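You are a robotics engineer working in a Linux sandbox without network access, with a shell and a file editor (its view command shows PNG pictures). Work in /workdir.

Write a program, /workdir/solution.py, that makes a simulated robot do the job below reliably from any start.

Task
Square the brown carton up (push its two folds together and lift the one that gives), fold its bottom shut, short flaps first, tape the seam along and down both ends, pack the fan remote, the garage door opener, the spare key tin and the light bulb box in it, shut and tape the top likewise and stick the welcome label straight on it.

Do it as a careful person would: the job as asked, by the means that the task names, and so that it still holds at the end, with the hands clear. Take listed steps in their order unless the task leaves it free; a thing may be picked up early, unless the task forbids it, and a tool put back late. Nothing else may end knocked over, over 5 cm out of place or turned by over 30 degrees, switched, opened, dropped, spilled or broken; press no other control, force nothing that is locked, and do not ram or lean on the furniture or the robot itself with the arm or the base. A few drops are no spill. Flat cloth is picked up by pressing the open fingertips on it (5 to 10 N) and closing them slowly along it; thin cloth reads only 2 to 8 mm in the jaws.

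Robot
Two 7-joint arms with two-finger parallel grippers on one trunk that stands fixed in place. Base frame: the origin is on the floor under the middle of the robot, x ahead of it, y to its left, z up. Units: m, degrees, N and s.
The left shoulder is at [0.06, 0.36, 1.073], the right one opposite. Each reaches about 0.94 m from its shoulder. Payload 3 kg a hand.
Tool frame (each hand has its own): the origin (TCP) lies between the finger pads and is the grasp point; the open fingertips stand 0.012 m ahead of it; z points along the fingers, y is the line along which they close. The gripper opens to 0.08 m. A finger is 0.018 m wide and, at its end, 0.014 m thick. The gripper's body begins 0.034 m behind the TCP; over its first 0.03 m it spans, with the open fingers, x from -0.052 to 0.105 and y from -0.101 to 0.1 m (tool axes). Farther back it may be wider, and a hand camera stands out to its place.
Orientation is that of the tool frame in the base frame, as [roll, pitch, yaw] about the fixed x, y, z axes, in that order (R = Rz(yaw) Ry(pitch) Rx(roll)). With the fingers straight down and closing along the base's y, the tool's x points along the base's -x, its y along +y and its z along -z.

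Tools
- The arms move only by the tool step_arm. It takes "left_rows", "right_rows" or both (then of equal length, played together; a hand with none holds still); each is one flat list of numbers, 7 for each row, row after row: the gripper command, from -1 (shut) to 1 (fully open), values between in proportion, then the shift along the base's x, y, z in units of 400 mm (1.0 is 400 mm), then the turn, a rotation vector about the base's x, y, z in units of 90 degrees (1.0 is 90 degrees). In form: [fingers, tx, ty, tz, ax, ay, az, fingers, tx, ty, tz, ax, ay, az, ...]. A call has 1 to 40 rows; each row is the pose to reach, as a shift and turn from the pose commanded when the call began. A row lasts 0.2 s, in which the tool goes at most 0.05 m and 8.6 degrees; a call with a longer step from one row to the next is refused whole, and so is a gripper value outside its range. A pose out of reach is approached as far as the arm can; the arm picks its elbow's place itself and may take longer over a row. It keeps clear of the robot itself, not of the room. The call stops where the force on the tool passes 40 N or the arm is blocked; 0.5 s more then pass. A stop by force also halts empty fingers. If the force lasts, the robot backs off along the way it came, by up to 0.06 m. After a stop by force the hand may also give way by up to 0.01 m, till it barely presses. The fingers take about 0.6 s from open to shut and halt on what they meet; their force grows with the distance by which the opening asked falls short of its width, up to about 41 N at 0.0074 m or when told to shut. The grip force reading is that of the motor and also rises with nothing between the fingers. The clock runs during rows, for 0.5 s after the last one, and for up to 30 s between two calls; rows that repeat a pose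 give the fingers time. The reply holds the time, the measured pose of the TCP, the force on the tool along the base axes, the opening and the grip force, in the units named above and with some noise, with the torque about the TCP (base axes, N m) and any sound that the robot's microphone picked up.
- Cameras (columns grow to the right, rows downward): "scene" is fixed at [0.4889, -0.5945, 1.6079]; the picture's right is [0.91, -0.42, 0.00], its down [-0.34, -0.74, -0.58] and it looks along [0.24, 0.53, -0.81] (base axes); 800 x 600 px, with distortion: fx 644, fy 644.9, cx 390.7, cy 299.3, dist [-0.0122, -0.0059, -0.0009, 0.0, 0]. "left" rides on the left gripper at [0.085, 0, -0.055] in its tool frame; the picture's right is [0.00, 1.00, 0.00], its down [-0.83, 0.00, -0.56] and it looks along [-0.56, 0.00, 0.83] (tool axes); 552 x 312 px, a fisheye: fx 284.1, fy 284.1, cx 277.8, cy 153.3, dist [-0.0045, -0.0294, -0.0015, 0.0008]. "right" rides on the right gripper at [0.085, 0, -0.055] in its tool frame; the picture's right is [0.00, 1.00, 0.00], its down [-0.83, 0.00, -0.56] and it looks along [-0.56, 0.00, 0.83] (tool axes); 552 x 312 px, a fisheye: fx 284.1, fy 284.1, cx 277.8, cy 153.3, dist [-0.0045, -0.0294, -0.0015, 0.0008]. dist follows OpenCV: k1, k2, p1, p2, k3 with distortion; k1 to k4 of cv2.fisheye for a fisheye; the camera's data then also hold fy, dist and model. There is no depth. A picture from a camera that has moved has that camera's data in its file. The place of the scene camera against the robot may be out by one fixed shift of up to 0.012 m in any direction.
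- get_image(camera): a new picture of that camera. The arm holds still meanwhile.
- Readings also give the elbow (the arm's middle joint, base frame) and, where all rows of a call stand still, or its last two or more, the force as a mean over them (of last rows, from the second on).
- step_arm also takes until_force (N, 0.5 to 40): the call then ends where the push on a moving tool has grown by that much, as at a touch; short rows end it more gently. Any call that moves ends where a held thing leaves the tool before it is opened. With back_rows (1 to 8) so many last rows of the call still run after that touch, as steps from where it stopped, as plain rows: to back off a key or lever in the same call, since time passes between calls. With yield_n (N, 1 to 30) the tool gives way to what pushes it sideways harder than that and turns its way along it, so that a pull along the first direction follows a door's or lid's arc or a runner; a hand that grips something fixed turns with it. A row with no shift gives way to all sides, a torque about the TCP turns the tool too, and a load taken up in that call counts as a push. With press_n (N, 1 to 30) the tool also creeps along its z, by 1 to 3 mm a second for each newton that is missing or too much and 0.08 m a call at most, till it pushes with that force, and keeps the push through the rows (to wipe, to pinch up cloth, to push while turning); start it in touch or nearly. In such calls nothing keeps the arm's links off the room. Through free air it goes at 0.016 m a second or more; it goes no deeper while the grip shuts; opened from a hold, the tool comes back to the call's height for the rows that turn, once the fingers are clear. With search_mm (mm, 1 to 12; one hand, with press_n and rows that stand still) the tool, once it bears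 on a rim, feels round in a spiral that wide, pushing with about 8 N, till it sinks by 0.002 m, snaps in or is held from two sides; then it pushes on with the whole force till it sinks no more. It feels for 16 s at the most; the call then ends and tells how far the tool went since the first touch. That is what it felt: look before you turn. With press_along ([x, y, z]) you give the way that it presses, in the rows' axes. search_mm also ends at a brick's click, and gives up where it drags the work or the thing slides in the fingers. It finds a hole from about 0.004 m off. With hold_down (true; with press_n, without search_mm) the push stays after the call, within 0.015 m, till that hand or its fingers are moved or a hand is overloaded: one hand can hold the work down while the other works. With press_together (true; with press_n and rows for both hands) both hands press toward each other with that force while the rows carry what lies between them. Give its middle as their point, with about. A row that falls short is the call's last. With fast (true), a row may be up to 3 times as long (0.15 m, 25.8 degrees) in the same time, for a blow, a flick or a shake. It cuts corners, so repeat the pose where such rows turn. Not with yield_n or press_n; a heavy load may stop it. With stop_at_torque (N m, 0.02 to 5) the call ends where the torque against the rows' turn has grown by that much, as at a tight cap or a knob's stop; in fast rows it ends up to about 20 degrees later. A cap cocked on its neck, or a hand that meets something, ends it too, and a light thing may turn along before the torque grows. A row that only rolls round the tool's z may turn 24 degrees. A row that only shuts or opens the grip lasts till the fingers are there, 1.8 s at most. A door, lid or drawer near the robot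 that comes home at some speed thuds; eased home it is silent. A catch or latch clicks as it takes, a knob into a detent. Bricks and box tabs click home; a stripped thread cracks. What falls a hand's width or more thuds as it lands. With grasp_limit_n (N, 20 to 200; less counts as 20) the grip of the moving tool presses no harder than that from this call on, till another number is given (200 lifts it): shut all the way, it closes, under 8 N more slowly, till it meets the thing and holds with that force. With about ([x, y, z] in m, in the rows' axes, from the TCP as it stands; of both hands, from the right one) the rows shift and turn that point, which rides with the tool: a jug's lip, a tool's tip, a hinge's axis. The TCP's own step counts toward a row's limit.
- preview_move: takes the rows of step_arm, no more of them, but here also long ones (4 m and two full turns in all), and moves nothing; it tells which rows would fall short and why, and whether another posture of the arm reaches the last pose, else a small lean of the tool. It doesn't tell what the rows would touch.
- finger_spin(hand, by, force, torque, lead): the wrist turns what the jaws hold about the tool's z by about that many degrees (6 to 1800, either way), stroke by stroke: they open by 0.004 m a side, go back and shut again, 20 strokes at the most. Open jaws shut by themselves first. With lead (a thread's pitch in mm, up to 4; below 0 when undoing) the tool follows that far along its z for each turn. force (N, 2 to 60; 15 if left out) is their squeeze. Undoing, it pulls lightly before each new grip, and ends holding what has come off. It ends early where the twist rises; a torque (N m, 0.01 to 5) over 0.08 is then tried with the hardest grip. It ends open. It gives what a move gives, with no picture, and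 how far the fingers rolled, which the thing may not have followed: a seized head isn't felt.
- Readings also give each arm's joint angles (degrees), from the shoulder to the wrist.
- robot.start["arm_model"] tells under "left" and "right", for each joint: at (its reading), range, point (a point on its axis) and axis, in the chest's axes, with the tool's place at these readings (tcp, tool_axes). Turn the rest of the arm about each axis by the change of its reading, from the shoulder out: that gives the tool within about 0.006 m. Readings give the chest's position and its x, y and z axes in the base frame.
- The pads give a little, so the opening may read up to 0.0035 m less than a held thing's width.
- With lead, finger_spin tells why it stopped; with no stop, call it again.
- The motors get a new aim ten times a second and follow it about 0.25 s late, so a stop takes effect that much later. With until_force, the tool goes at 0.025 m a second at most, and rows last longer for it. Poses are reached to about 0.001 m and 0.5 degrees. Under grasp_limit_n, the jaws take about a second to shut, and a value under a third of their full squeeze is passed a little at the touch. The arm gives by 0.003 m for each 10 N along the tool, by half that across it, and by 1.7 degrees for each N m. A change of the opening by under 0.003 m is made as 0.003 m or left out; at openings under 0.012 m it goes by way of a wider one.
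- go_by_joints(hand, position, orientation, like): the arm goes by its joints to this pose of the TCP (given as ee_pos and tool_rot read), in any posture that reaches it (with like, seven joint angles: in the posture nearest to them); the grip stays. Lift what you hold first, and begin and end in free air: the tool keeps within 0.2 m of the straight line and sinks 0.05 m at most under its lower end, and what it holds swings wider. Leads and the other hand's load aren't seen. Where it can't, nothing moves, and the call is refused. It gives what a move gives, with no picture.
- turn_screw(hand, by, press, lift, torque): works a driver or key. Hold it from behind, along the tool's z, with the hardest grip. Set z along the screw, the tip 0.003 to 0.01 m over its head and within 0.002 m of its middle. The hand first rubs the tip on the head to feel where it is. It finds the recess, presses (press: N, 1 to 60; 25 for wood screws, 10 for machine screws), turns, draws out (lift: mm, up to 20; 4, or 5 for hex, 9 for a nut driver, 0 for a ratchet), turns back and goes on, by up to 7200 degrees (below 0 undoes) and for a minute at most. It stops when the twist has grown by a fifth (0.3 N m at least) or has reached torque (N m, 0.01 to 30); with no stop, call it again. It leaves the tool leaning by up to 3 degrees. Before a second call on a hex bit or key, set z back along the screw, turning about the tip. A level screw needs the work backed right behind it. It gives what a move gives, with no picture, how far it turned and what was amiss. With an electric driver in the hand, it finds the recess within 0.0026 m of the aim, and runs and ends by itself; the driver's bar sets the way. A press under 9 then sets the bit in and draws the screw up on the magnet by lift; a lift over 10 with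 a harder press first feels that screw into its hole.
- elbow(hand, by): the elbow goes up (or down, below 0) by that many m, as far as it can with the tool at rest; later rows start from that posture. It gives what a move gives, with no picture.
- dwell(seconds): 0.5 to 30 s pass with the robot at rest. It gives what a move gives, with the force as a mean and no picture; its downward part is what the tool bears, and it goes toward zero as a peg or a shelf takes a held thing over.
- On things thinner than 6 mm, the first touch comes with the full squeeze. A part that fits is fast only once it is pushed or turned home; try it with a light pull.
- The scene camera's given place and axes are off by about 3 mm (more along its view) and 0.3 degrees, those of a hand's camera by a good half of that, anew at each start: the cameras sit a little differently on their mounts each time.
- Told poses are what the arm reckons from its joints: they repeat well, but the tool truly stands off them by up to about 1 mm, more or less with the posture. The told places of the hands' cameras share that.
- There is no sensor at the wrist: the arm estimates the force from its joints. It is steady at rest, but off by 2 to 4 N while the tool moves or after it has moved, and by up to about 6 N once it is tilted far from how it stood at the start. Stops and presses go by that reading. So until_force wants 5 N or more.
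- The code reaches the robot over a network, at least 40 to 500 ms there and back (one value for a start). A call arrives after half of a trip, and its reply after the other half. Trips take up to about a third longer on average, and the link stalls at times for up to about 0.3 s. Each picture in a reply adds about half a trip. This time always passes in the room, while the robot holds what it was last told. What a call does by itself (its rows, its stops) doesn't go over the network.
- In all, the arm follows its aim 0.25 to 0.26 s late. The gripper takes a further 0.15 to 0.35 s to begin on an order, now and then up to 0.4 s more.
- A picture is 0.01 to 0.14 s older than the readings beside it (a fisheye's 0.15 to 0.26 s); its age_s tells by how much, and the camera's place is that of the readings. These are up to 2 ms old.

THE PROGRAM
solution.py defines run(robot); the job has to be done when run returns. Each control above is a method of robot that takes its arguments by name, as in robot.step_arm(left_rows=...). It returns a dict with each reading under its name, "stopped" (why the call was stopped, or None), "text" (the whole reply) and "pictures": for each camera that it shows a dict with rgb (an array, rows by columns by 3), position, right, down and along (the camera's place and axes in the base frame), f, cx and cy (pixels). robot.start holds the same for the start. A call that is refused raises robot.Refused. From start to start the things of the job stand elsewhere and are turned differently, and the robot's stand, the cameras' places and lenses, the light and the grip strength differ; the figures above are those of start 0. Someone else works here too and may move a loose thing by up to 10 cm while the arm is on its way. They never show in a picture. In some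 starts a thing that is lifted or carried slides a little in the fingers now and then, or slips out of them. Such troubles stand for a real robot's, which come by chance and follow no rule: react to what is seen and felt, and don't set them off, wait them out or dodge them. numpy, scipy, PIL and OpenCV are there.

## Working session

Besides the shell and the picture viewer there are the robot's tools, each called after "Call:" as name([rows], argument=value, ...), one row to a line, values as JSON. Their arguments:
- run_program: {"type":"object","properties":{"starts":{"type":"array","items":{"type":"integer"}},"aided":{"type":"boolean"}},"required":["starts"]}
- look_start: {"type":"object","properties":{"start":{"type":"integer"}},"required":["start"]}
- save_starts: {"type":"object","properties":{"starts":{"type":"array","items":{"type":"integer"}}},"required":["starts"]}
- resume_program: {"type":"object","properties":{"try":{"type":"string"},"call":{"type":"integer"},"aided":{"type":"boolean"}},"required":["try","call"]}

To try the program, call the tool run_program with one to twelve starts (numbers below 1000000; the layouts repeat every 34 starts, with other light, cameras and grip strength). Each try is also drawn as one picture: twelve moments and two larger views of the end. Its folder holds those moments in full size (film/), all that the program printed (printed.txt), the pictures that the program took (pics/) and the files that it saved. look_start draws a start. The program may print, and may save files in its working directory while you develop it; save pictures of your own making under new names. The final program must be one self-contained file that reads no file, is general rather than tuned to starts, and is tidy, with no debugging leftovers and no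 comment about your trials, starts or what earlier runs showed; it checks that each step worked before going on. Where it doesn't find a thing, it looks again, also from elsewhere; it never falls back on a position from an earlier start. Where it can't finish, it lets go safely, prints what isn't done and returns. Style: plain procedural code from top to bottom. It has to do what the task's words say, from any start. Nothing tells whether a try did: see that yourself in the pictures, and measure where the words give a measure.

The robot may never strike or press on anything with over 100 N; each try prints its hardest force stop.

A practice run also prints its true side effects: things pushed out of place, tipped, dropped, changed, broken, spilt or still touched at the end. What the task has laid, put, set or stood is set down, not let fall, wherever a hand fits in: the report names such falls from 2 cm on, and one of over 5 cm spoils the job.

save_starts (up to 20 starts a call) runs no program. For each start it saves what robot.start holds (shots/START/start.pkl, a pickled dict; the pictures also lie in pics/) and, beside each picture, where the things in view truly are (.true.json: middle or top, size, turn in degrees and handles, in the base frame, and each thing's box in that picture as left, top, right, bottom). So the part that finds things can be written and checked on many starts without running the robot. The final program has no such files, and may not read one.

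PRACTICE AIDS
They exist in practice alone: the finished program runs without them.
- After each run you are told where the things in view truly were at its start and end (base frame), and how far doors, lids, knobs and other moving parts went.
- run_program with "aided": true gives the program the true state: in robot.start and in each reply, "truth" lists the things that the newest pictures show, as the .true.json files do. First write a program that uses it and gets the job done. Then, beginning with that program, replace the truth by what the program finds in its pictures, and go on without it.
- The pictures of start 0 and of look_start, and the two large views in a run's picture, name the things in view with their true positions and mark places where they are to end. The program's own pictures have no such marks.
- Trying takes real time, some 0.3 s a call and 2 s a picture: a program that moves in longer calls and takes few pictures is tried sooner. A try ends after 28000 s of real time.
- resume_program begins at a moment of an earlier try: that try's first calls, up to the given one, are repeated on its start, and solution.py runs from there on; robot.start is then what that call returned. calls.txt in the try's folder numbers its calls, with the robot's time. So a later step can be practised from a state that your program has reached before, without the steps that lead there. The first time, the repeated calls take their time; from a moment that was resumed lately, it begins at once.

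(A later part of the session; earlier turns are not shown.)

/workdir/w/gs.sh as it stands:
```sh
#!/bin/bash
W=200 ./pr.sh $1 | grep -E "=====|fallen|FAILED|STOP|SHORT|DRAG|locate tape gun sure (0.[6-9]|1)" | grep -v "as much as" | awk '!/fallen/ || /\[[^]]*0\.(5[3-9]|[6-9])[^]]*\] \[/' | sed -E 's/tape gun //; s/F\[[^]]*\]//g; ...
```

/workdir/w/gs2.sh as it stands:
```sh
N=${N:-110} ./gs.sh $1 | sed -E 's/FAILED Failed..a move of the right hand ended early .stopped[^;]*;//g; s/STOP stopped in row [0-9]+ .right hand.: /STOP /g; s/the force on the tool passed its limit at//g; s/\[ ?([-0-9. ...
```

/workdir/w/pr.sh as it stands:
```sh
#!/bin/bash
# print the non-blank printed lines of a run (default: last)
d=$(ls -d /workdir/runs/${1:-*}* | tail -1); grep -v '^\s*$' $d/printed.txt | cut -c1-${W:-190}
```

```bash
cd /workdir/w; ./gs2.sh 110; echo; ./pr.sh 110 | grep -E "GUN put|leant" | cut -c1-75
```

```text
L 0.65,-0.80 0.2 ;
 drop 5 0.6 t299 6;L 0.82,-0.06 -118.9 ;L 0.82,-0.06 -117.1 ;L 0.83,-0.07 -109.3 ;DRAG -0.,-0.14 0 0 ;L 0.83,-0.21 -108.7 ;L 0.83,-0.21 -108.8 ;DRAG -0.03,0.02 50 0 ;L 0.81,-0.19 -89.9 ;DRAG -0.04,0. 50 0 ;L 0.79,-0.19 -77.7 ;DRAG -0.04,0. 0 0 ;L 0.75,-0.19 -78.3 ;L 0.66,-0.79 0.9 ;L 0.66,-0.80 0.7 ;BOX 0.60,-0.24 8;
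 drop 3 0.8 t537 95;F 0.85,-0.46 -126 (180, 4) ;DRAG -0.07,-0.12 50 0 ;F 0.77,-0.59 -60 (180, 4) ;F 0.66,-0.64 60 (180, 4) ;L 0.63,-0.61 60.5 ;L 0.66,-0.80 0.6 ;BOX 0.60,-0.24 8;
 drop 4 0.5 t737 176;F 0.87,-0.36 -90 (180, 4) ;DRAG -0.12,-0.07 50 0 ;F 0.74,-0.43 -30 (180, 4) ;F 0.66,-0.64 60 (180, 4) ;L 0.63,-0.61 60.1 ;L 0.66,-0.80 0.4 ;BOX 0.59,-0.13 7;BOX 0.60,-0.23 13;
 drop 2 0.45 t977 274;L 0.61,-0.40 -38.7 ;L 0.61,-0.40 -38.5 ;DRAG -0.,-0.08 0 0 ;L 0.61,-0.48 -37.7 ;L 0.62,-0.48 -37.7 ;L 0.66,-0.80 0.1 ;BOX 0.59,-0.18 19;BOX 0.60,-0.23 11;
 drop 2 0.65 t1100 332;F 0.83,-0.32 -102 (130, 6) ;F 0.81,-0.31 -120 (-90, 21) z0.78 tilt 90;DRAG -0.08,0.05 0 0 ;L 0.75,-0.26 -136.1 ;L 0.74,-0.26 -136.2 ;DRAG -0.03,0.02 50 0 ;STOP 40 N (the r;L 0.72,-0.25 -122.4 ;DRAG 0.03,0.02 50 0 ;L 0.75,-0.24 -105.4 ;DRAG 0.,0.04 50 0 ;STOP 40 N (the re;L 0.75,-0.20 -102.9 ;DRAG 0.,0.04 50 0 ;L 0.76,-0.16 -87.0 ;DRAG -0.02,0.03 50 0 ;L 0.75,-0.13 -73.1 ;L 0.66,-0.79 0.8 ;L 0.66,-0.79 0.7 ; stage shut 0.61,-0.24 5;
 drop 2 1 t1712 527;F 0.84,-0.55 -132 (180, 4) ;F 0.84,-0.54 -138 (180, 4) ;DRAG -0.12,-0.07 50 0 ;F 0.72,-0.61 -72 (180, 4) ;F 0.71,-0.61 -72 (180, 4) ;F 0.71,-0.61 -78 (180, 4) ;F 0.66,-0.64 60 (180, 4) ;L 0.63,-0.61 59.7 ;L 0.66,-0.8 0.1 ; stage shut 0.61,-0.23 5;
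 drop 4 1 t1909 606;F 0.92,-0.24 -120 (180, 4) ;FAILED Failed("the carton isn't to be seen as it should be") ;F 0.84,-0.29 -114 (180, 4) ;DRAG -0.06,0.04 50 0 ;F 0.76,-0.25 -60 (180, 4) ;F 0.66,-0.8 0 (180, 4) ;F 0.66,-0.8 6 (180, 4) ;F 0.66,-0.8 12 (180, 4) ;F 0.66,-0.80 12 (180, 4) ;F 0.65,-0.80 12 (180, 4) ;F 0.66,-0.64 60 (180, 4) ;L 0.63,-0.61 59.8 ;L 0.66,-0.80 0.1 ; stage shut 0.60,-0.30 13;FAILED Failed("the carton isn't to be seen as it should be") ['run:1877', 'see_face:871', ;
   GUN put centre [ 2.   0.5 12. ] handle [ -3.  -0. -16.] ff 23.7 M [-0.45
   GUN put centre [ -6.  -35.5  30. ] handle [-17.  -0. -14.] ff 24.3 M [0.
   GUN put centre [ 1.  -0.5 11. ] handle [ -3.  -1. -16.] ff 24.4 M [-0.26
   GUN put centre [ -7.  -35.5  24. ] handle [-14.  -1.  -9.] ff 24.2 M [-0
   GUN put centre [ 2.  -0.5 11. ] handle [ -3.  -0. -16.] ff 23.9 M [-0.4,
   GUN put centre [ 3.  -0.5 11. ] handle [  0.  -0. -15.] ff 24.3 M [-0.24
   GUN put centre [ 2.  -0.5 11. ] handle [ -3.  -1. -15.] ff 24.0 M [-0.47
   GUN put centre [-10.  -34.5  20. ] handle [-14.   0.  -6.] ff 23.9 M [-0
   GUN put centre [ 1.   0.5 11. ] handle [ -4.   0. -15.] ff 24.1 M [-0.31
   GUN put centre [ -4.  -35.5  29. ] handle [-14.  -1. -13.] ff 25.3 M [-0
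   GUN put centre [ -7.  -35.5  23. ] handle [-13.  -1.  -8.] ff 23.8 M [-0
   GUN put centre [ 1.  -0.5 11. ] handle [ -3.  -1. -16.] ff 24.2 M [-0.3,
```

```bash
cd /workdir/w; cat mk.sh; wc -l p?_*.py; cat sum.sh; cat strip.py
```

```text
#!/bin/bash
cd /workdir/w; parts=$(ls p[0-9]_*.py)
if [ "$1" = final ]; then python strip.py; else (cat $parts dw.py ${1:-e1.py}; echo "run = guarded(run)") > ../solution.py; fi
python -m pyflakes ../solution.py 2>/dev/null | grep -v redefinition | head; python -c "import ast;ast.parse(open('/workdir/solution.py').read())"
  249 p1_base.py
  370 p2_vision.py
  816 p3_carton.py
  171 p4_pack.py
   71 p5_label.py
   47 p6_run.py
 1724 total
#!/bin/bash
# short summary of runs matching a prefix
for d in /workdir/runs/$1*; do echo "#### $d ff $(grep -m1 -oE 'ff [0-9.]+' $d/printed.txt)"; grep -v '^\s*$' $d/printed.txt | grep -E "${G:-^===== (4|8|9|10)|^FAILED|STOP|SHORT|!!|Stopped|TAPE|LABEL|HEARD.*(snap|thud)|packed,}" | grep -v 'as much as was asked' | cut -c1-${W:-150} | head -${N:-28}; done
"""Build the final file: the parts without their dev calls."""
import glob, re
NAMES = 'rb|qq|dbg|gg|tt|where|boxerr|stage'
def cut(line):
    while True:
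        m = re.search(r'(^\s*|; )(%s)\(' % NAMES, line)
        if not m: return line
        i, depth = m.end(), 1
        while depth:
            depth += {'(': 1, ')': -1}.get(line[i], 0); i += 1
        if m[1] == '; ': line = line[:m.start()] + line[i:]
        elif line[i:i + 2] == '; ': line = m[1] + line[i + 2:]
        else: return None
parts = []
for f in sorted(glob.glob('/workdir/w/p[0-9]_*.py')):
    parts.append('\n'.join(l for l in map(cut, open(f).read().rstrip('\n').split('\n')) if l is not None))
open('/workdir/solution.py', 'w').write('\n\n\n'.join(parts) + '\n')
```

```bash
cd /workdir/w; echo > e1.py; ./mk.sh; cat p1_base.py p6_run.py dw.py
```

```text
"""Square, tape, pack, shut and label a carton with two arms."""
import itertools
import math
from collections import namedtuple
from types import SimpleNamespace

import cv2
import numpy as np
from scipy.linalg import block_diag
from scipy.optimize import least_squares
from scipy.spatial.transform import Rotation

# ---------------------------------------------------------------- geometry

X, Y, UP = np.eye(3)
HANDS = ("left", "right")
TABLE = 0.74
TIP = 0.012                     # fingertips ahead of the TCP

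S = SimpleNamespace()           # the robot, its last reading and what is known of the scene


class Failed(Exception):
    """A step could not be done."""


def need(condition, trouble):
    if not condition:
        raise Failed(trouble)


def vec(*v):
    return np.array(v, float)


def unit(v):
    return np.asarray(v, float) / np.linalg.norm(v)


def sin(degrees):
    return np.sin(np.radians(degrees))


def cos(degrees):
    return np.cos(np.radians(degrees))


def wrap(degrees, period=360):
    return (degrees + period / 2) % period - period / 2


def rot(axis, degrees):
    return Rotation.from_rotvec(unit(axis) * math.radians(degrees)).as_matrix()


def angle_between(R1, R2):
    return math.degrees(Rotation.from_matrix(R1 @ R2.T).magnitude())


def heading(yaw):
    return vec(cos(yaw), sin(yaw), 0)


def yaw_of(v):
    return math.degrees(math.atan2(v[1], v[0]))


def left_of(v):
    return np.cross(UP, v)


def at_height(p, z):
    return vec(p[0], p[1], z)


def frame(z, x):
    """Tool orientation with the fingers along z and the camera toward x."""
    z = unit(z)
    x = unit(x - z * (x @ z))
    return np.column_stack([x, np.cross(z, x), z])


def lean(toward, degrees):
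    """Straight down, swung by so many degrees toward a level direction."""
    return -UP * cos(degrees) + toward * sin(degrees)


DOWN = frame(-UP, -X)


# ---------------------------------------------------------------- motion

def pose(hand):
    R = Rotation.from_euler("xyz", S.reading[hand + "_tool_rot"], degrees=True).as_matrix()
    return vec(*S.reading[hand + "_ee_pos"]), R


def force(hand):
    return vec(*S.reading[hand + "_force"])


def width(hand):
    return S.reading[hand + "_grip_width"]


def note(reading):
    S.reading = reading
    S.heard += " ".join(line for line in reading["text"].splitlines() if line.startswith("heard"))


def rows_through(ways, step, turn):
    """Cut the hands' waypoints (place, orientation, opening; None keeps it) into rows played together."""
    rows = {hand: [] for hand in ways}
    last = {hand: (*S.aim[hand], S.opening[hand]) for hand in ways}
    for i in range(max(len(way) for way in ways.values())):
        legs, count = {}, 1
        for hand, way in ways.items():
            given = (*way[min(i, len(way) - 1)], None, None)
            p, R, opening = (old if new is None else new for old, new in zip(last[hand], given))
            shift, swing = p - last[hand][0], Rotation.from_matrix(R @ last[hand][1].T).as_rotvec()
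            legs[hand] = shift, swing, opening
            count = max(count, np.linalg.norm(shift) / step, math.degrees(np.linalg.norm(swing)) / turn)
        count = math.ceil(count - 1e-6)
        for hand, (shift, swing, opening) in legs.items():
            p, R, _ = last[hand]
            rows[hand] += [(p + shift * k / count, Rotation.from_rotvec(swing * k / count).as_matrix() @ R, opening)
                           for k in range(1, count + 1)]
            last[hand] = rows[hand][-1]
    return rows


def move(left=None, right=None, step=0.04, turn=8.0, hold=0, touch=(), may_stop=False, **options):
    """Take the hands through their waypoints. A stop or falling short fails, or with may_stop gives False.

    The hands named in touch end pressing on something, so their aim stays beyond where they stand.
    """
    ways = {hand: way for hand, way in zip(HANDS, (left, right)) if way}
    rows = {hand: r + r[-1:] * hold for hand, r in rows_through(ways, step, turn).items()}
    first, total = 0, len(next(iter(rows.values())))
    while first < total:
        end = min(total, first + 40)
        for hand in ways:
            end = next((k for k in range(first, end) if angle_between(rows[hand][k][1], S.aim[hand][1]) > 165), end)
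        for hand in ways:
            p0, R0 = S.aim[hand]
            options[hand + "_rows"] = [
                float(v) for p, R, opening in rows[hand][first:end]
                for v in (min(1, opening / 0.04 - 1), *(p - p0) / 0.4,
                          *Rotation.from_matrix(R @ R0.T).as_rotvec() / (math.pi / 2))]
        note(S.robot.step_arm(**options))
        arrived = not S.reading["stopped"]
        for hand in ways:
            p, R, S.opening[hand] = rows[hand][end - 1]
            here = pose(hand)
            if "press_n" in options:
                p = here[0]
            if np.linalg.norm(here[0] - p) > 0.025 or angle_between(here[1], R) > 7:
                arrived = False
            S.aim[hand] = (p, R) if arrived and hand in touch else here
        for hand in [hand for hand in S.taken if width(hand) < 0.012 or "left the tool" in (S.reading["stopped"] or "")]:
            name = S.taken.pop(hand)[0]
            S.places[name] = at_height(pose(hand)[0], 0), X
            raise Failed(f"the {name} has slipped out of the fingers")
        if not arrived:
            need(may_stop, f"a move of the {' and the '.join(ways)} hand ended early ({S.reading['stopped'] or 'out of reach'})")
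            return False
        first = end
    return True


def go(hand, *waypoints, touch=False, **options):
    return move(**{hand: waypoints}, touch=(hand,) if touch else (), **options)


def shift(hand, by, **options):
    return go(hand, (S.aim[hand][0] + by,), **options)


def jaws(hand, opening, **options):
    return go(hand, (None, None, opening), **options)


def swing(hand, p, R, like):
    """Go by the joints into the posture nearest to like, or else straight."""
    yaw = yaw_of(R[:, 0])
    M = rot(UP, -yaw) @ R
    angles = [yaw_of((M[1, 1], -M[1, 2])), yaw_of((M[0, 0], -M[2, 0])), yaw]
    try:
        note(S.robot.go_by_joints(hand=hand, position=p.tolist(), orientation=angles, like=[float(q) for q in like]))
        S.aim[hand] = pose(hand)
    except S.robot.Refused:
        go(hand, (p, R), may_stop=True)


def wait(seconds):
    note(S.robot.dwell(seconds=seconds))


def begin(robot):
    S.robot, S.heard, S.taken = robot, "", {}
    note(robot.start)
    S.aim = {hand: pose(hand) for hand in HANDS}
    S.opening = {hand: width(hand) for hand in HANDS}


# ---------------------------------------------------------------- cameras

CAMERA_PLACE = vec(0.085, 0, -0.055)
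CAMERA_AXES = np.column_stack([Y, unit([-0.827, 0, -0.562]), unit([-0.562, 0, 0.827])])


def viewpoint(eye, target, up):
    """Tool pose that puts the hand's camera at eye, looking at target, the picture's top toward up."""
    along = unit(target - eye)
    down = unit(along * (up @ along) - up)
    R = np.column_stack([np.cross(down, along), down, along]) @ CAMERA_AXES.T
    return eye - R @ CAMERA_PLACE, R


def picture(camera):
    return S.robot.get_image(camera=camera)["pictures"][camera]


def remounted(view, offset):
    """A view with its camera shifted (mm) and turned (degrees) along and about its own axes."""
    axes = np.column_stack([view["right"], view["down"], view["along"]])
    right, down, along = (axes @ Rotation.from_rotvec(offset[3:], degrees=True).as_matrix()).T
    return {**view, "position": view["position"] + axes @ offset[:3] / 1000, "right": right, "down": down, "along": along}


def project(view, points):
    """Pixels of points in the base frame; far outside the picture where the camera can't see them."""
    d = np.asarray(points, float) - view["position"]
    x, y, z = d @ view["right"], d @ view["down"], d @ view["along"]
    k = view["dist"]
    if view["model"] == "fisheye":
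        r = np.maximum(np.hypot(x, y), 1e-9)
        t = np.arctan2(r, z)
        scale = t * np.polyval([*k[::-1], 1], t * t) / r
        u, v, unseen = x * scale, y * scale, t > 1.15
    else:
        a, b = x / np.maximum(z, 1e-6), y / np.maximum(z, 1e-6)
        r2 = np.minimum(a * a + b * b, 1.2)
        scale = np.polyval([k[4], k[1], k[0], 1], r2)
        u = a * scale + 2 * k[2] * a * b + k[3] * (r2 + 2 * a * a)
        v = b * scale + 2 * k[3] * a * b + k[2] * (r2 + 2 * b * b)
        unseen = r2 >= 1.2
    pixels = np.stack([view["cx"] + view["f"] * u, view["cy"] + view["fy"] * v], -1) - 0.5
    return np.where(np.asarray(unseen)[..., None], -1000.0, pixels)
# ---------------------------------------------------------------- the job

def survey():
    S.places, S.sizes, S.handled, S.gun_home, S.unbroken = {}, {}, (), None, False
    S.box, S.rim = (0 * X, X), None     # out of the way till it is opened
    S.mounts = {hand: np.zeros(6) for hand in HANDS}
    search(*LOOKS)
    calibrate()
    spread = np.array([S.places[name][0] for name in (LABEL, *PILE)])
    S.far_side, S.left_side = max(0.74, spread[:, 0].max()), spread[:, 1].max() + 0.03
    S.parking = parking_place()
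    S.handled = GUN, *PILE              # from here on these may have fallen over


def shut_bottom():
    attempt(stand_tube_up)
    shut_face(BOTTOM_RIM, S.parking)
    attempt(tip_on_end)
    attempt(tip_upright)


def shut_top():
    """The carton is first turned the other way round, which brings its front flap to the left for the label."""
    tried(turn_box, TOP_RIM, FOLD_SPOT, 90)
    shut_face(TOP_RIM, S.gun_home)


STEPS = [("finding the things", survey),
         ("putting the tape gun aside", lambda: bring_gun(*S.parking)),
         ("squaring the carton up", open_carton),
         ("shutting and taping the bottom", shut_bottom),
         *((f"packing the {name}", lambda name=name: pack(name)) for name in PILE),
         ("shutting and taping the top", shut_top),
         ("sticking the label on", label_carton),
         ("putting the tape gun back", lambda: bring_gun(*S.gun_home))]


def run(robot):
    begin(robot)
    for number, (name, step) in enumerate(STEPS):
        try:
            stage(number, name); step()
        except (Failed, robot.Refused) as trouble:
            where(trouble); let_go()
            print(f"Stopped: {trouble}. Not done: {', '.join(name for name, _ in STEPS[number:])}.")
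            return
    print("The carton is packed, taped and labelled.")

# ======================================================== DEV ONLY
import pickle
np.set_printoptions(precision=4, suppress=True, linewidth=170)
_note = note
def note(reading):
    _note(reading)
    if reading is S.robot.start: return
    odd = [l for l in reading['text'].split('\n') if l.strip() and not any(l.startswith(k + ':') for k in reading) and not l.startswith(('stops so', 'taken'))]
    for l in reading['text'].split('\n'):
        if l.startswith('heard'): print('   HEARD t%.0f' % reading['clock'], l[:100])
    if reading['stopped']: print('   STOP', reading['stopped'][:150])
    if odd and 'as much as was asked' not in odd[0]: print('   !!', *[o[:220] for o in odd])
_move = move
def move(*a, **k):
    ok = False
    try:
        ok = _move(*a, **k); return ok
    finally:
        if not ok and not S.reading['stopped']: rb('   SHORT'); qq()
_begin = begin
def begin(robot):
    _begin(robot); S.T = {}
    for h in HANDS:
        if S.reading[h + '_finger_force'] > 8: S.opening[h] = 0
def picture(camera):
    r = S.robot.get_image(camera=camera)
    t = r.get('truth') or []
    if isinstance(t, dict): t = t.get('things', t)
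    S.Tprev = getattr(S, 'Tnow', {}); S.Tnow = {x['name']: x for x in t}; S.T.update(S.Tnow)
    P = r['pictures'][camera]; S.nk = getattr(S, 'nk', 0) + 1
    Q = {k: v for k, v in P.items() if k != 'rgb'}; Q['png'] = cv2.imencode('.png', P['rgb'][..., ::-1])[1]
    Q.update(truth=S.Tnow, cam=camera, poses={h: pose(h) for h in HANDS})
    pickle.dump(Q, open('v%03d_%s.pkl' % (S.nk, camera), 'wb')); print('  pic', S.nk, camera)
    return P
def dbg(*a): print(*a)
def where(e):
    import traceback
    print('FAILED', repr(e)[:200], [f'{x.name}:{x.lineno}' for x in traceback.extract_tb(e.__traceback__)][1:]); rb(); qq()
def stage(number, name):
    print('=====', number, name, 't%.0f' % S.reading['clock'], 'call', S.calls)
    pickle.dump({k: v for k, v in vars(S).items() if k in KEEP}, open('state%d.pkl' % number, 'wb'))
KEEP = ('rim', 'sizes', 'handled', 'unbroken', 'gun_rest', 'mounts', 'places', 'carried', 'gun_home', 'far_side', 'left_side', 'parking', 'box', 'skew')
def err(name, c, a):
    T = S.Tnow
    if name == FLAT:
        if 'brown carton' not in T: return ''
        t = flat_true(T)
    else:
        v = T.get({GUN: 'red tape gun'}.get(name, name))
        if not v: return ''
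        t = at_height(v['centre'], 0), heading(v['yaw'] + 90 * (name == LABEL))
    return 'err %s %.1f' % (((c - t[0])[:2] * 1e3).round(1), wrap(yaw_of(a) - yaw_of(t[1]), 180)) + (' z%.3f tilt %s' % (v['centre'][2], v['tilt']) if name in (*SIZES, GUN) else '')
def boxerr():
    T = {**S.Tprev, **S.Tnow}
    try:
        c, e = box_true(T, yaw_of(S.box[1])); print('BOX', S.box[0][:2], 'yaw %.1f skew %.1f' % (yaw_of(S.box[1]), S.skew), 'err', ((S.box[0] - c)[:2] * 1e3).round(1), '%.1f' % wrap(yaw_of(S.box[1]) - yaw_of(e)), 'true skew', skew_true(T, e), end='')
    except Exception: print('BOX', S.box[0][:2], 'yaw %.1f skew %.1f' % (yaw_of(S.box[1]), S.skew), end='')
    state(T)
class Counting:
    def __init__(self, robot): self.r = robot; S.calls = 0
    def __getattr__(self, k):
        v = getattr(self.r, k)
        if k in ('start', 'Refused'): return v
        def f(**a):
            out = v(**a); S.calls += 1; return out
        return f
def snap(name, c='scene', show=True):
    P = picture(c); cv2.imwrite(name + '.png', P['rgb'][..., ::-1]); T = S.Tnow; o = []
    for k, v in T.items():
        if k.startswith('brown carton ') and 'now' in v: o.append(''.join(w[0] for w in k.split()[2:]) + '=%g' % v['now'])
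    if 'brown carton' in T: v = T['brown carton']; o.append(f"C{v['centre']} y{v['yaw']} t{v['tilt']}")
    if show: print('  [%s]' % name, ' '.join(sorted(o)))
    return T
def rb(tag='', *hs):
    r = S.reading
    print(tag, 't%.0f' % r['clock'], *[f"|{h[0]} {np.round(r[h+'_ee_pos'],3).tolist()} F{r[h+'_force']} w{r[h+'_grip_width']}" for h in hs or HANDS])
def qq(*hs): print('  q', *[np.round(S.reading[h + '_joint angles']).astype(int).tolist() for h in hs or HANDS])
def tt(*names):
    for n in names:
        v = S.Tnow.get(n); print('  ', n, v and {k: v[k] for k in v if k not in ('name', 'box')})
def flat_true(T):
    if 'brown carton' in T:
        v = T['brown carton']; e = heading(v['yaw']); return at_height(v['centre'], 0) + e * .08, e
    v = T['brown carton back wall']; e = -left_of(-vec(*v['axis'])); return at_height(v['centre'], 0) - e * .08, unit(e)
def box_true(T, want):
    W = {k.split()[2]: v for k, v in T.items() if k.startswith('brown carton') and k.endswith('wall')}
    v = T['brown carton']; e = heading(v['yaw']); n = left_of(e)
    o = next(w for k, w in W.items()); c = at_height(v['centre'], 0)
    c = c + n * .0815 * np.sign((at_height(o['centre'], 0) - c) @ n)
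    e = e * np.sign(e @ heading(want))
    c = c + e * .0815 * sin(skew_true(T, e)) * np.sign((c - at_height(v['centre'], 0)) @ left_of(e))
    return c, e
def ends(top, tag='e'):
    c, e = S.box
    p, R = viewpoint(at_height(c - e * .22 + Y * .12, top + .03), at_height(c - e * .11, top - .03), -UP)
    go('left', (at_height(p, 1.1), R), (p, R), may_stop=True); snap(tag + 'near', 'left', 0); go('left', (at_height(p, 1.15), R), may_stop=True)
    p, R = viewpoint(at_height(c + e * .17 - Y * .17, top + .06), at_height(c + e * .11, top - .03), -UP)
    go('right', (at_height(p, 1.1), R), (p, R), may_stop=True); snap(tag + 'far', 'right', 0); go('right', (at_height(p, 1.15), R), may_stop=True)
def skew_true(T, e):
    for k, v in T.items():
        if k.startswith('brown carton') and k.endswith('wall') and 'now' in v: return round((90 - v['now'] if k.split()[2] != 'back' else v['now'] - 90) * (1 if v['centre'][2] > .83 else -1), 1)
    return 0
def state(T):
    o = [''.join(w[0] for w in k.split()[2:]) + '=%g' % v['now'] for k, v in T.items() if k.startswith('brown carton ') and 'now' in v]
    print(' ', *sorted(o))
def guarded(f):
    def run(robot):
        try: f(Counting(robot))
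        except Exception as e: where(e)
        print(' \n' * 1100)
    return run
def load(path, **k):
    S.sizes, S.handled, S.unbroken, S.gun_rest, S.rim = dict(SIZES), (GUN, *PILE), False, RIGHT_WAY_UP, None
    vars(S).update(pickle.load(open('/workdir/runs/' + path, 'rb'))); vars(S).update(k)
def gg(tag='', cams=('right', 'scene')):
    T = {}
    for c in cams: picture(c); T.update(S.Tnow)
    p, R = pose('right'); v = T.get('red tape gun')
    if v: print('   GUN', tag, 'centre', ((vec(*v['centre']) - p) @ R * 1000).round(0) - (-40, 17.5, 0), 'handle', ((vec(*v['handles'][0]) - p) @ R * 1000).round(0) - (54, 0, 0), 'ff', S.reading['right_finger_force'], 'M', S.reading['right_moment'], end='')
    state(T)
def resume(robot, path, number, first=None, last=99, **k):
    begin(robot); load(path, **k)
    for n, (name, step) in enumerate(STEPS):
        if number <= n <= last: stage(n, name); (first if first and n == number else step)()
```

Call:
run_program(starts=[158,161,162,163,165,167,169,190,168,191], aided=true)

```text
start 158: the program ran to its end; ended at 1318 s after 532 calls; force stops 0; side effects: none; picture: runs/111_start158/film.png
truly, at the start (base frame, m): brown carton middle [0.678, -0.125, 0.742], turned -76.0 degrees; fan remote middle [0.692, 0.158, 0.75], turned -145.0 degrees; brown carton inside top [0.635, -0.136, 0.823], turned -76.0 degrees; garage door opener middle [0.477, 0.165, 0.75], turned -156.0 degrees; spare key tin middle [0.574, 0.108, 0.752], turned -66.0 degrees; light bulb box middle [0.588, 0.217, 0.759], turned -101.0 degrees; welcome label middle [0.812, 0.108, 0.815], turned -72.0 degrees; brown carton back bottom flap middle [0.627, -0.302, 0.751], turned to 0.0 degrees (shut 90.0, open 0.0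); brown carton back wall middle [0.716, -0.281, 0.751], turned to 178.0 degrees (shut 90.0, open 0.0); brown carton front bottom flap middle [0.589, -0.147, 0.742], turned to 0.0 degrees (shut 90.0, open 0.0); brown carton left bottom flap middle [0.586, -0.117, 0.748], turned to 0.0 degrees (shut 90.0, open 0.0); globe bulb middle [0.53, 0.488, 0.772], turned -90.0 degrees; red tape gun middle [0.713, -0.467, 0.769], turned 14.0 degrees; brown carton back top flap middle [0.805, -0.259, 0.751], turned to 0.0 degrees (shut 90.0, open 0.0); brown carton left wall middle [0.671, -0.096, 0.748], turned to 2.0 degrees (shut 90.0, open 0.0); finial nut middle [0.53, 0.532, 0.774], turned -90.0 degrees
truly, at the end (base frame, m): brown carton middle [0.604, -0.156, 0.792], turned 9.0 degrees; welcome label middle [0.611, -0.195, 0.845], turned -81.0 degrees; brown carton back top flap middle [0.625, -0.277, 0.843], turned to 90.3 degrees (shut 90.0, open 0.0); red tape gun middle [0.713, -0.469, 0.769], turned 15.0 degrees; brown carton back wall middle [0.631, -0.318, 0.792], turned to 90.9 degrees (shut 90.0, open 0.0); brown carton right top flap middle [0.688, -0.227, 0.839], turned to 90.0 degrees (shut 90.0, open 0.0); brown carton left top flap middle [0.547, -0.247, 0.838], turned to 91.1 degrees (shut 90.0, open 0.0); brown carton front top flap middle [0.61, -0.196, 0.843], turned to 90.3 degrees (shut 90.0, open 0.0); brown carton right wall middle [0.728, -0.22, 0.792], turned to 89.1 degrees (shut 90.0, open 0.0); brown carton left wall middle [0.507, -0.254, 0.792], turned to 89.1 degrees (shut 90.0, open 0.0); globe bulb middle [0.53, 0.488, 0.772], turned -90.0 degrees; carton leaflet middle [0.993, -0.253, 0.873], turned -91.0 degrees; finial nut middle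 [0.53, 0.532, 0.774], turned -90.0 degrees; center post middle [0.53, 0.575, 0.791], turned -90.0 degrees
truly, parts that move: brown carton back bottom flap turns from 90 (shut) to 0 (open) degrees: 0 at the start, -0.2 to 90.4 on the way, 90 at the end; brown carton back wall turns from 90 (shut) to 0 (open) degrees: 178 at the start, 45.2 to 178 on the way, 90.9 at the end; brown carton front bottom flap turns from 90 (shut) to 0 (open) degrees: 0 at the start, -0.2 to 90.4 on the way, 90 at the end; brown carton left bottom flap turns from 90 (shut) to 0 (open) degrees: 0 at the start, 0 to 150.8 on the way, 89.8 at the end; brown carton back top flap turns from 90 (shut) to 0 (open) degrees: 0 at the start, -2.8 to 90.4 on the way, 90.3 at the end; brown carton left wall turns from 90 (shut) to 0 (open) degrees: 2 at the start, 2 to 134.8 on the way, 89.1 at the end; brown carton left top flap turns from 90 (shut) to 0 (open) degrees: 0 at the start, 0 to 152 on the way, 91.1 at the end; brown carton front top flap turns from 90 (shut) to 0 (open) degrees: 0 at the start, -2.6 to 90.4 on the way, 90.3 at the end
611, -0.195, 0.845], 'size': [0.076, 0.114, 0.0], 'yaw': -81.0, 'tilt': 0, 'foot_top_z': [0.844, 0.845]}
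===== 10 putting the tape gun back t1310 call 529
  pic 107 right
   locate tape gun sure 0.96 [ 0.7128 -0.4694] 15.3 err [-0.2 -0.4] 0.3 z0.769 tilt 0
The carton is packed, taped and labelled.

start 161: the program ran to its end; ended at 1156 s after 488 calls; force stops 0; side effects: none; picture: runs/111_start161/film.png
truly, at the start (base frame, m): brown carton middle [0.665, -0.16, 0.742], turned -90.0 degrees; fan remote middle [0.587, -0.005, 0.75], turned -21.0 degrees; brown carton inside top [0.62, -0.16, 0.823], turned -90.0 degrees; garage door opener middle [0.525, 0.132, 0.75], turned 144.0 degrees; spare key tin middle [0.672, 0.193, 0.752], turned -159.0 degrees; light bulb box middle [0.675, 0.094, 0.759], turned -180.0 degrees; welcome label middle [0.805, 0.08, 0.815], turned -90.0 degrees; brown carton back bottom flap middle [0.574, -0.32, 0.751], turned to 0.0 degrees (shut 90.0, open 0.0); brown carton right bottom flap middle [0.578, -0.35, 0.745], turned to -0.0 degrees (shut 90.0, open 0.0); brown carton back wall middle [0.665, -0.32, 0.751], turned to 178.0 degrees (shut 90.0, open 0.0); brown carton right wall middle [0.665, -0.35, 0.745], turned to 2.0 degrees (shut 90.0, open 0.0); brown carton front bottom flap middle [0.574, -0.16, 0.742], turned to 0.0 degrees (shut 90.0, open 0.0); brown carton left bottom flap middle [0.578, -0.13, 0.748], turned to 0.0 degrees (shut 90.0, open 0.0); brown carton back top flap middle [0.756, -0.32, 0.751], turned to 0.0 degrees (shut 90.0, open 0.0); brown carton left wall middle [0.665, -0.13, 0.748], turned to 2.0 degrees (shut 90.0, open 0.0); brown carton right top flap middle [0.753, -0.35, 0.745], turned to -0.0 degrees (shut 90.0, open 0.0)
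truly, at the end (base frame, m): brown carton middle [0.603, -0.155, 0.792], turned 9.0 degrees; welcome label middle [0.613, -0.194, 0.845], turned -81.0 degrees; red tape gun middle [0.69, -0.521, 0.769], turned 10.0 degrees; brown carton back top flap middle [0.623, -0.277, 0.843], turned to 90.4 degrees (shut 90.0, open 0.0); brown carton back wall middle [0.629, -0.317, 0.792], turned to 90.5 degrees (shut 90.0, open 0.0); brown carton left top flap middle [0.546, -0.246, 0.838], turned to 91.2 degrees (shut 90.0, open 0.0); brown carton right top flap middle [0.687, -0.225, 0.838], turned to 91.4 degrees (shut 90.0, open 0.0); brown carton front top flap middle [0.61, -0.195, 0.843], turned to 90.3 degrees (shut 90.0, open 0.0); brown carton left wall middle [0.506, -0.253, 0.792], turned to 89.5 degrees (shut 90.0, open 0.0); brown carton right wall middle [0.727, -0.219, 0.792], turned to 89.5 degrees (shut 90.0, open 0.0)
truly, parts that move: brown carton back bottom flap turns from 90 (shut) to 0 (open) degrees: 0 at the start, -0.1 to 90.5 on the way, 90 at the end; brown carton right bottom flap turns from 90 (shut) to 0 (open) degrees: -0 at the start, -0 to 150.5 on the way, 89.8 at the end; brown carton back wall turns from 90 (shut) to 0 (open) degrees: 178 at the start, 45 to 178 on the way, 90.5 at the end; brown carton right wall turns from 90 (shut) to 0 (open) degrees: 2 at the start, 2 to 135 on the way, 89.5 at the end; brown carton front bottom flap turns from 90 (shut) to 0 (open) degrees: 0 at the start, -0.1 to 90.5 on the way, 90 at the end; brown carton left bottom flap turns from 90 (shut) to 0 (open) degrees: 0 at the start, 0 to 151.2 on the way, 89.8 at the end; brown carton back top flap turns from 90 (shut) to 0 (open) degrees: 0 at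 the start, -3 to 90.5 on the way, 90.4 at the end; brown carton left wall turns from 90 (shut) to 0 (open) degrees: 2 at the start, 2 to 135 on the way, 89.5 at the end
.613, -0.194, 0.845], 'size': [0.076, 0.114, 0.0], 'yaw': -81.0, 'tilt': 0, 'foot_top_z': [0.844, 0.845]}
===== 10 putting the tape gun back t1149 call 485
  pic 95 right
   locate tape gun sure 0.87 [ 0.6893 -0.5204] 10.5 err [-0.7  0.6] 0.5 z0.769 tilt 0
The carton is packed, taped and labelled.

start 162: the program ran to its end; ended at 1286 s after 504 calls; force stops 0; side effects: none; picture: runs/111_start162/film.png
truly, at the start (base frame, m): brown carton middle [0.529, -0.137, 0.742], turned -83.0 degrees; fan remote middle [0.501, 0.095, 0.75], turned -2.0 degrees; brown carton inside top [0.484, -0.142, 0.823], turned -83.0 degrees; garage door opener middle [0.636, 0.073, 0.75], turned -153.0 degrees; spare key tin middle [0.595, 0.217, 0.752], turned 25.0 degrees; light bulb box middle [0.71, 0.238, 0.759], turned 169.0 degrees; welcome label middle [0.813, 0.116, 0.815], turned -110.0 degrees; globe bulb middle [0.53, 0.488, 0.772], turned -90.0 degrees; brown carton back top flap middle [0.639, -0.285, 0.751], turned to 0.0 degrees (shut 90.0, open 0.0); brown carton right top flap middle [0.638, -0.315, 0.745], turned to -0.0 degrees (shut 90.0, open 0.0); label feeder middle [0.838, 0.107, 0.777], turned -110.0 degrees; brown carton back wall middle [0.548, -0.296, 0.751], turned to 178.0 degrees (shut 90.0, open 0.0); brown carton front top flap middle [0.619, -0.126, 0.742], turned to 0.0 degrees (shut 90.0, open 0.0); brown carton right wall middle [0.552, -0.326, 0.745], turned to 2.0 degrees (shut 90.0, open 0.0); brown carton left top flap middle [0.612, -0.097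, 0.748], turned to 0.0 degrees (shut 90.0, open 0.0); finial nut middle [0.53, 0.532, 0.774], turned -90.0 degrees
truly, at the end (base frame, m): brown carton middle [0.603, -0.158, 0.792], turned 8.0 degrees; welcome label middle [0.609, -0.2, 0.845], turned -81.0 degrees; red tape gun middle [0.621, -0.513, 0.769], turned 7.0 degrees; brown carton back top flap middle [0.619, -0.28, 0.843], turned to 90.2 degrees (shut 90.0, open 0.0); brown carton back wall middle [0.625, -0.32, 0.792], turned to 89.5 degrees (shut 90.0, open 0.0); brown carton left top flap middle [0.543, -0.25, 0.839], turned to 90.1 degrees (shut 90.0, open 0.0); brown carton left wall middle [0.503, -0.255, 0.792], turned to 90.5 degrees (shut 90.0, open 0.0); brown carton right top flap middle [0.684, -0.228, 0.838], turned to 91.1 degrees (shut 90.0, open 0.0); brown carton front top flap middle [0.609, -0.198, 0.843], turned to 90.3 degrees (shut 90.0, open 0.0); brown carton right wall middle [0.724, -0.223, 0.792], turned to 90.5 degrees (shut 90.0, open 0.0); globe bulb middle [0.53, 0.488, 0.772], turned -90.0 degrees; finial nut middle [0.53, 0.532, 0.774], turned -90.0 degrees; center post middle [0.53, 0.575, 0.791], turned -90.0 degrees
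truly, parts that move: brown carton back top flap turns from 90 (shut) to 0 (open) degrees: 0 at the start, -3.1 to 90.4 on the way, 90.2 at the end; brown carton right top flap turns from 90 (shut) to 0 (open) degrees: -0 at the start, -0 to 151.9 on the way, 91.1 at the end; brown carton back wall turns from 90 (shut) to 0 (open) degrees: 178 at the start, 45 to 178 on the way, 89.5 at the end; brown carton front top flap turns from 90 (shut) to 0 (open) degrees: 0 at the start, -3 to 90.4 on the way, 90.3 at the end; brown carton right wall turns from 90 (shut) to 0 (open) degrees: 2 at the start, 2 to 135 on the way, 90.5 at the end; brown carton left top flap turns from 90 (shut) to 0 (open) degrees: 0 at the start, 0 to 150.3 on the way, 90.1 at the end; brown carton left wall turns from 90 (shut) to 0 (open) degrees: 2 at the start, 2 to 135 on the way, 90.5 at the end; brown carton right bottom flap turns from 90 (shut) to 0 (open) degrees: -0 at the start, -0 to 150.7 on the way, 89.7 at the end
 [0.609, -0.2, 0.845], 'size': [0.076, 0.114, 0.0], 'yaw': -81.0, 'tilt': 0, 'foot_top_z': [0.844, 0.845]}
===== 10 putting the tape gun back t1277 call 501
  pic 99 right
   locate tape gun sure 0.95 [ 0.6189 -0.5128] 7.6 err [-2.1  0.2] 0.6 z0.769 tilt 0
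The carton is packed, taped and labelled.

start 163: the program ran to its end; ended at 1608 s after 686 calls; force stops 0; side effects: none; picture: runs/111_start163/film.png
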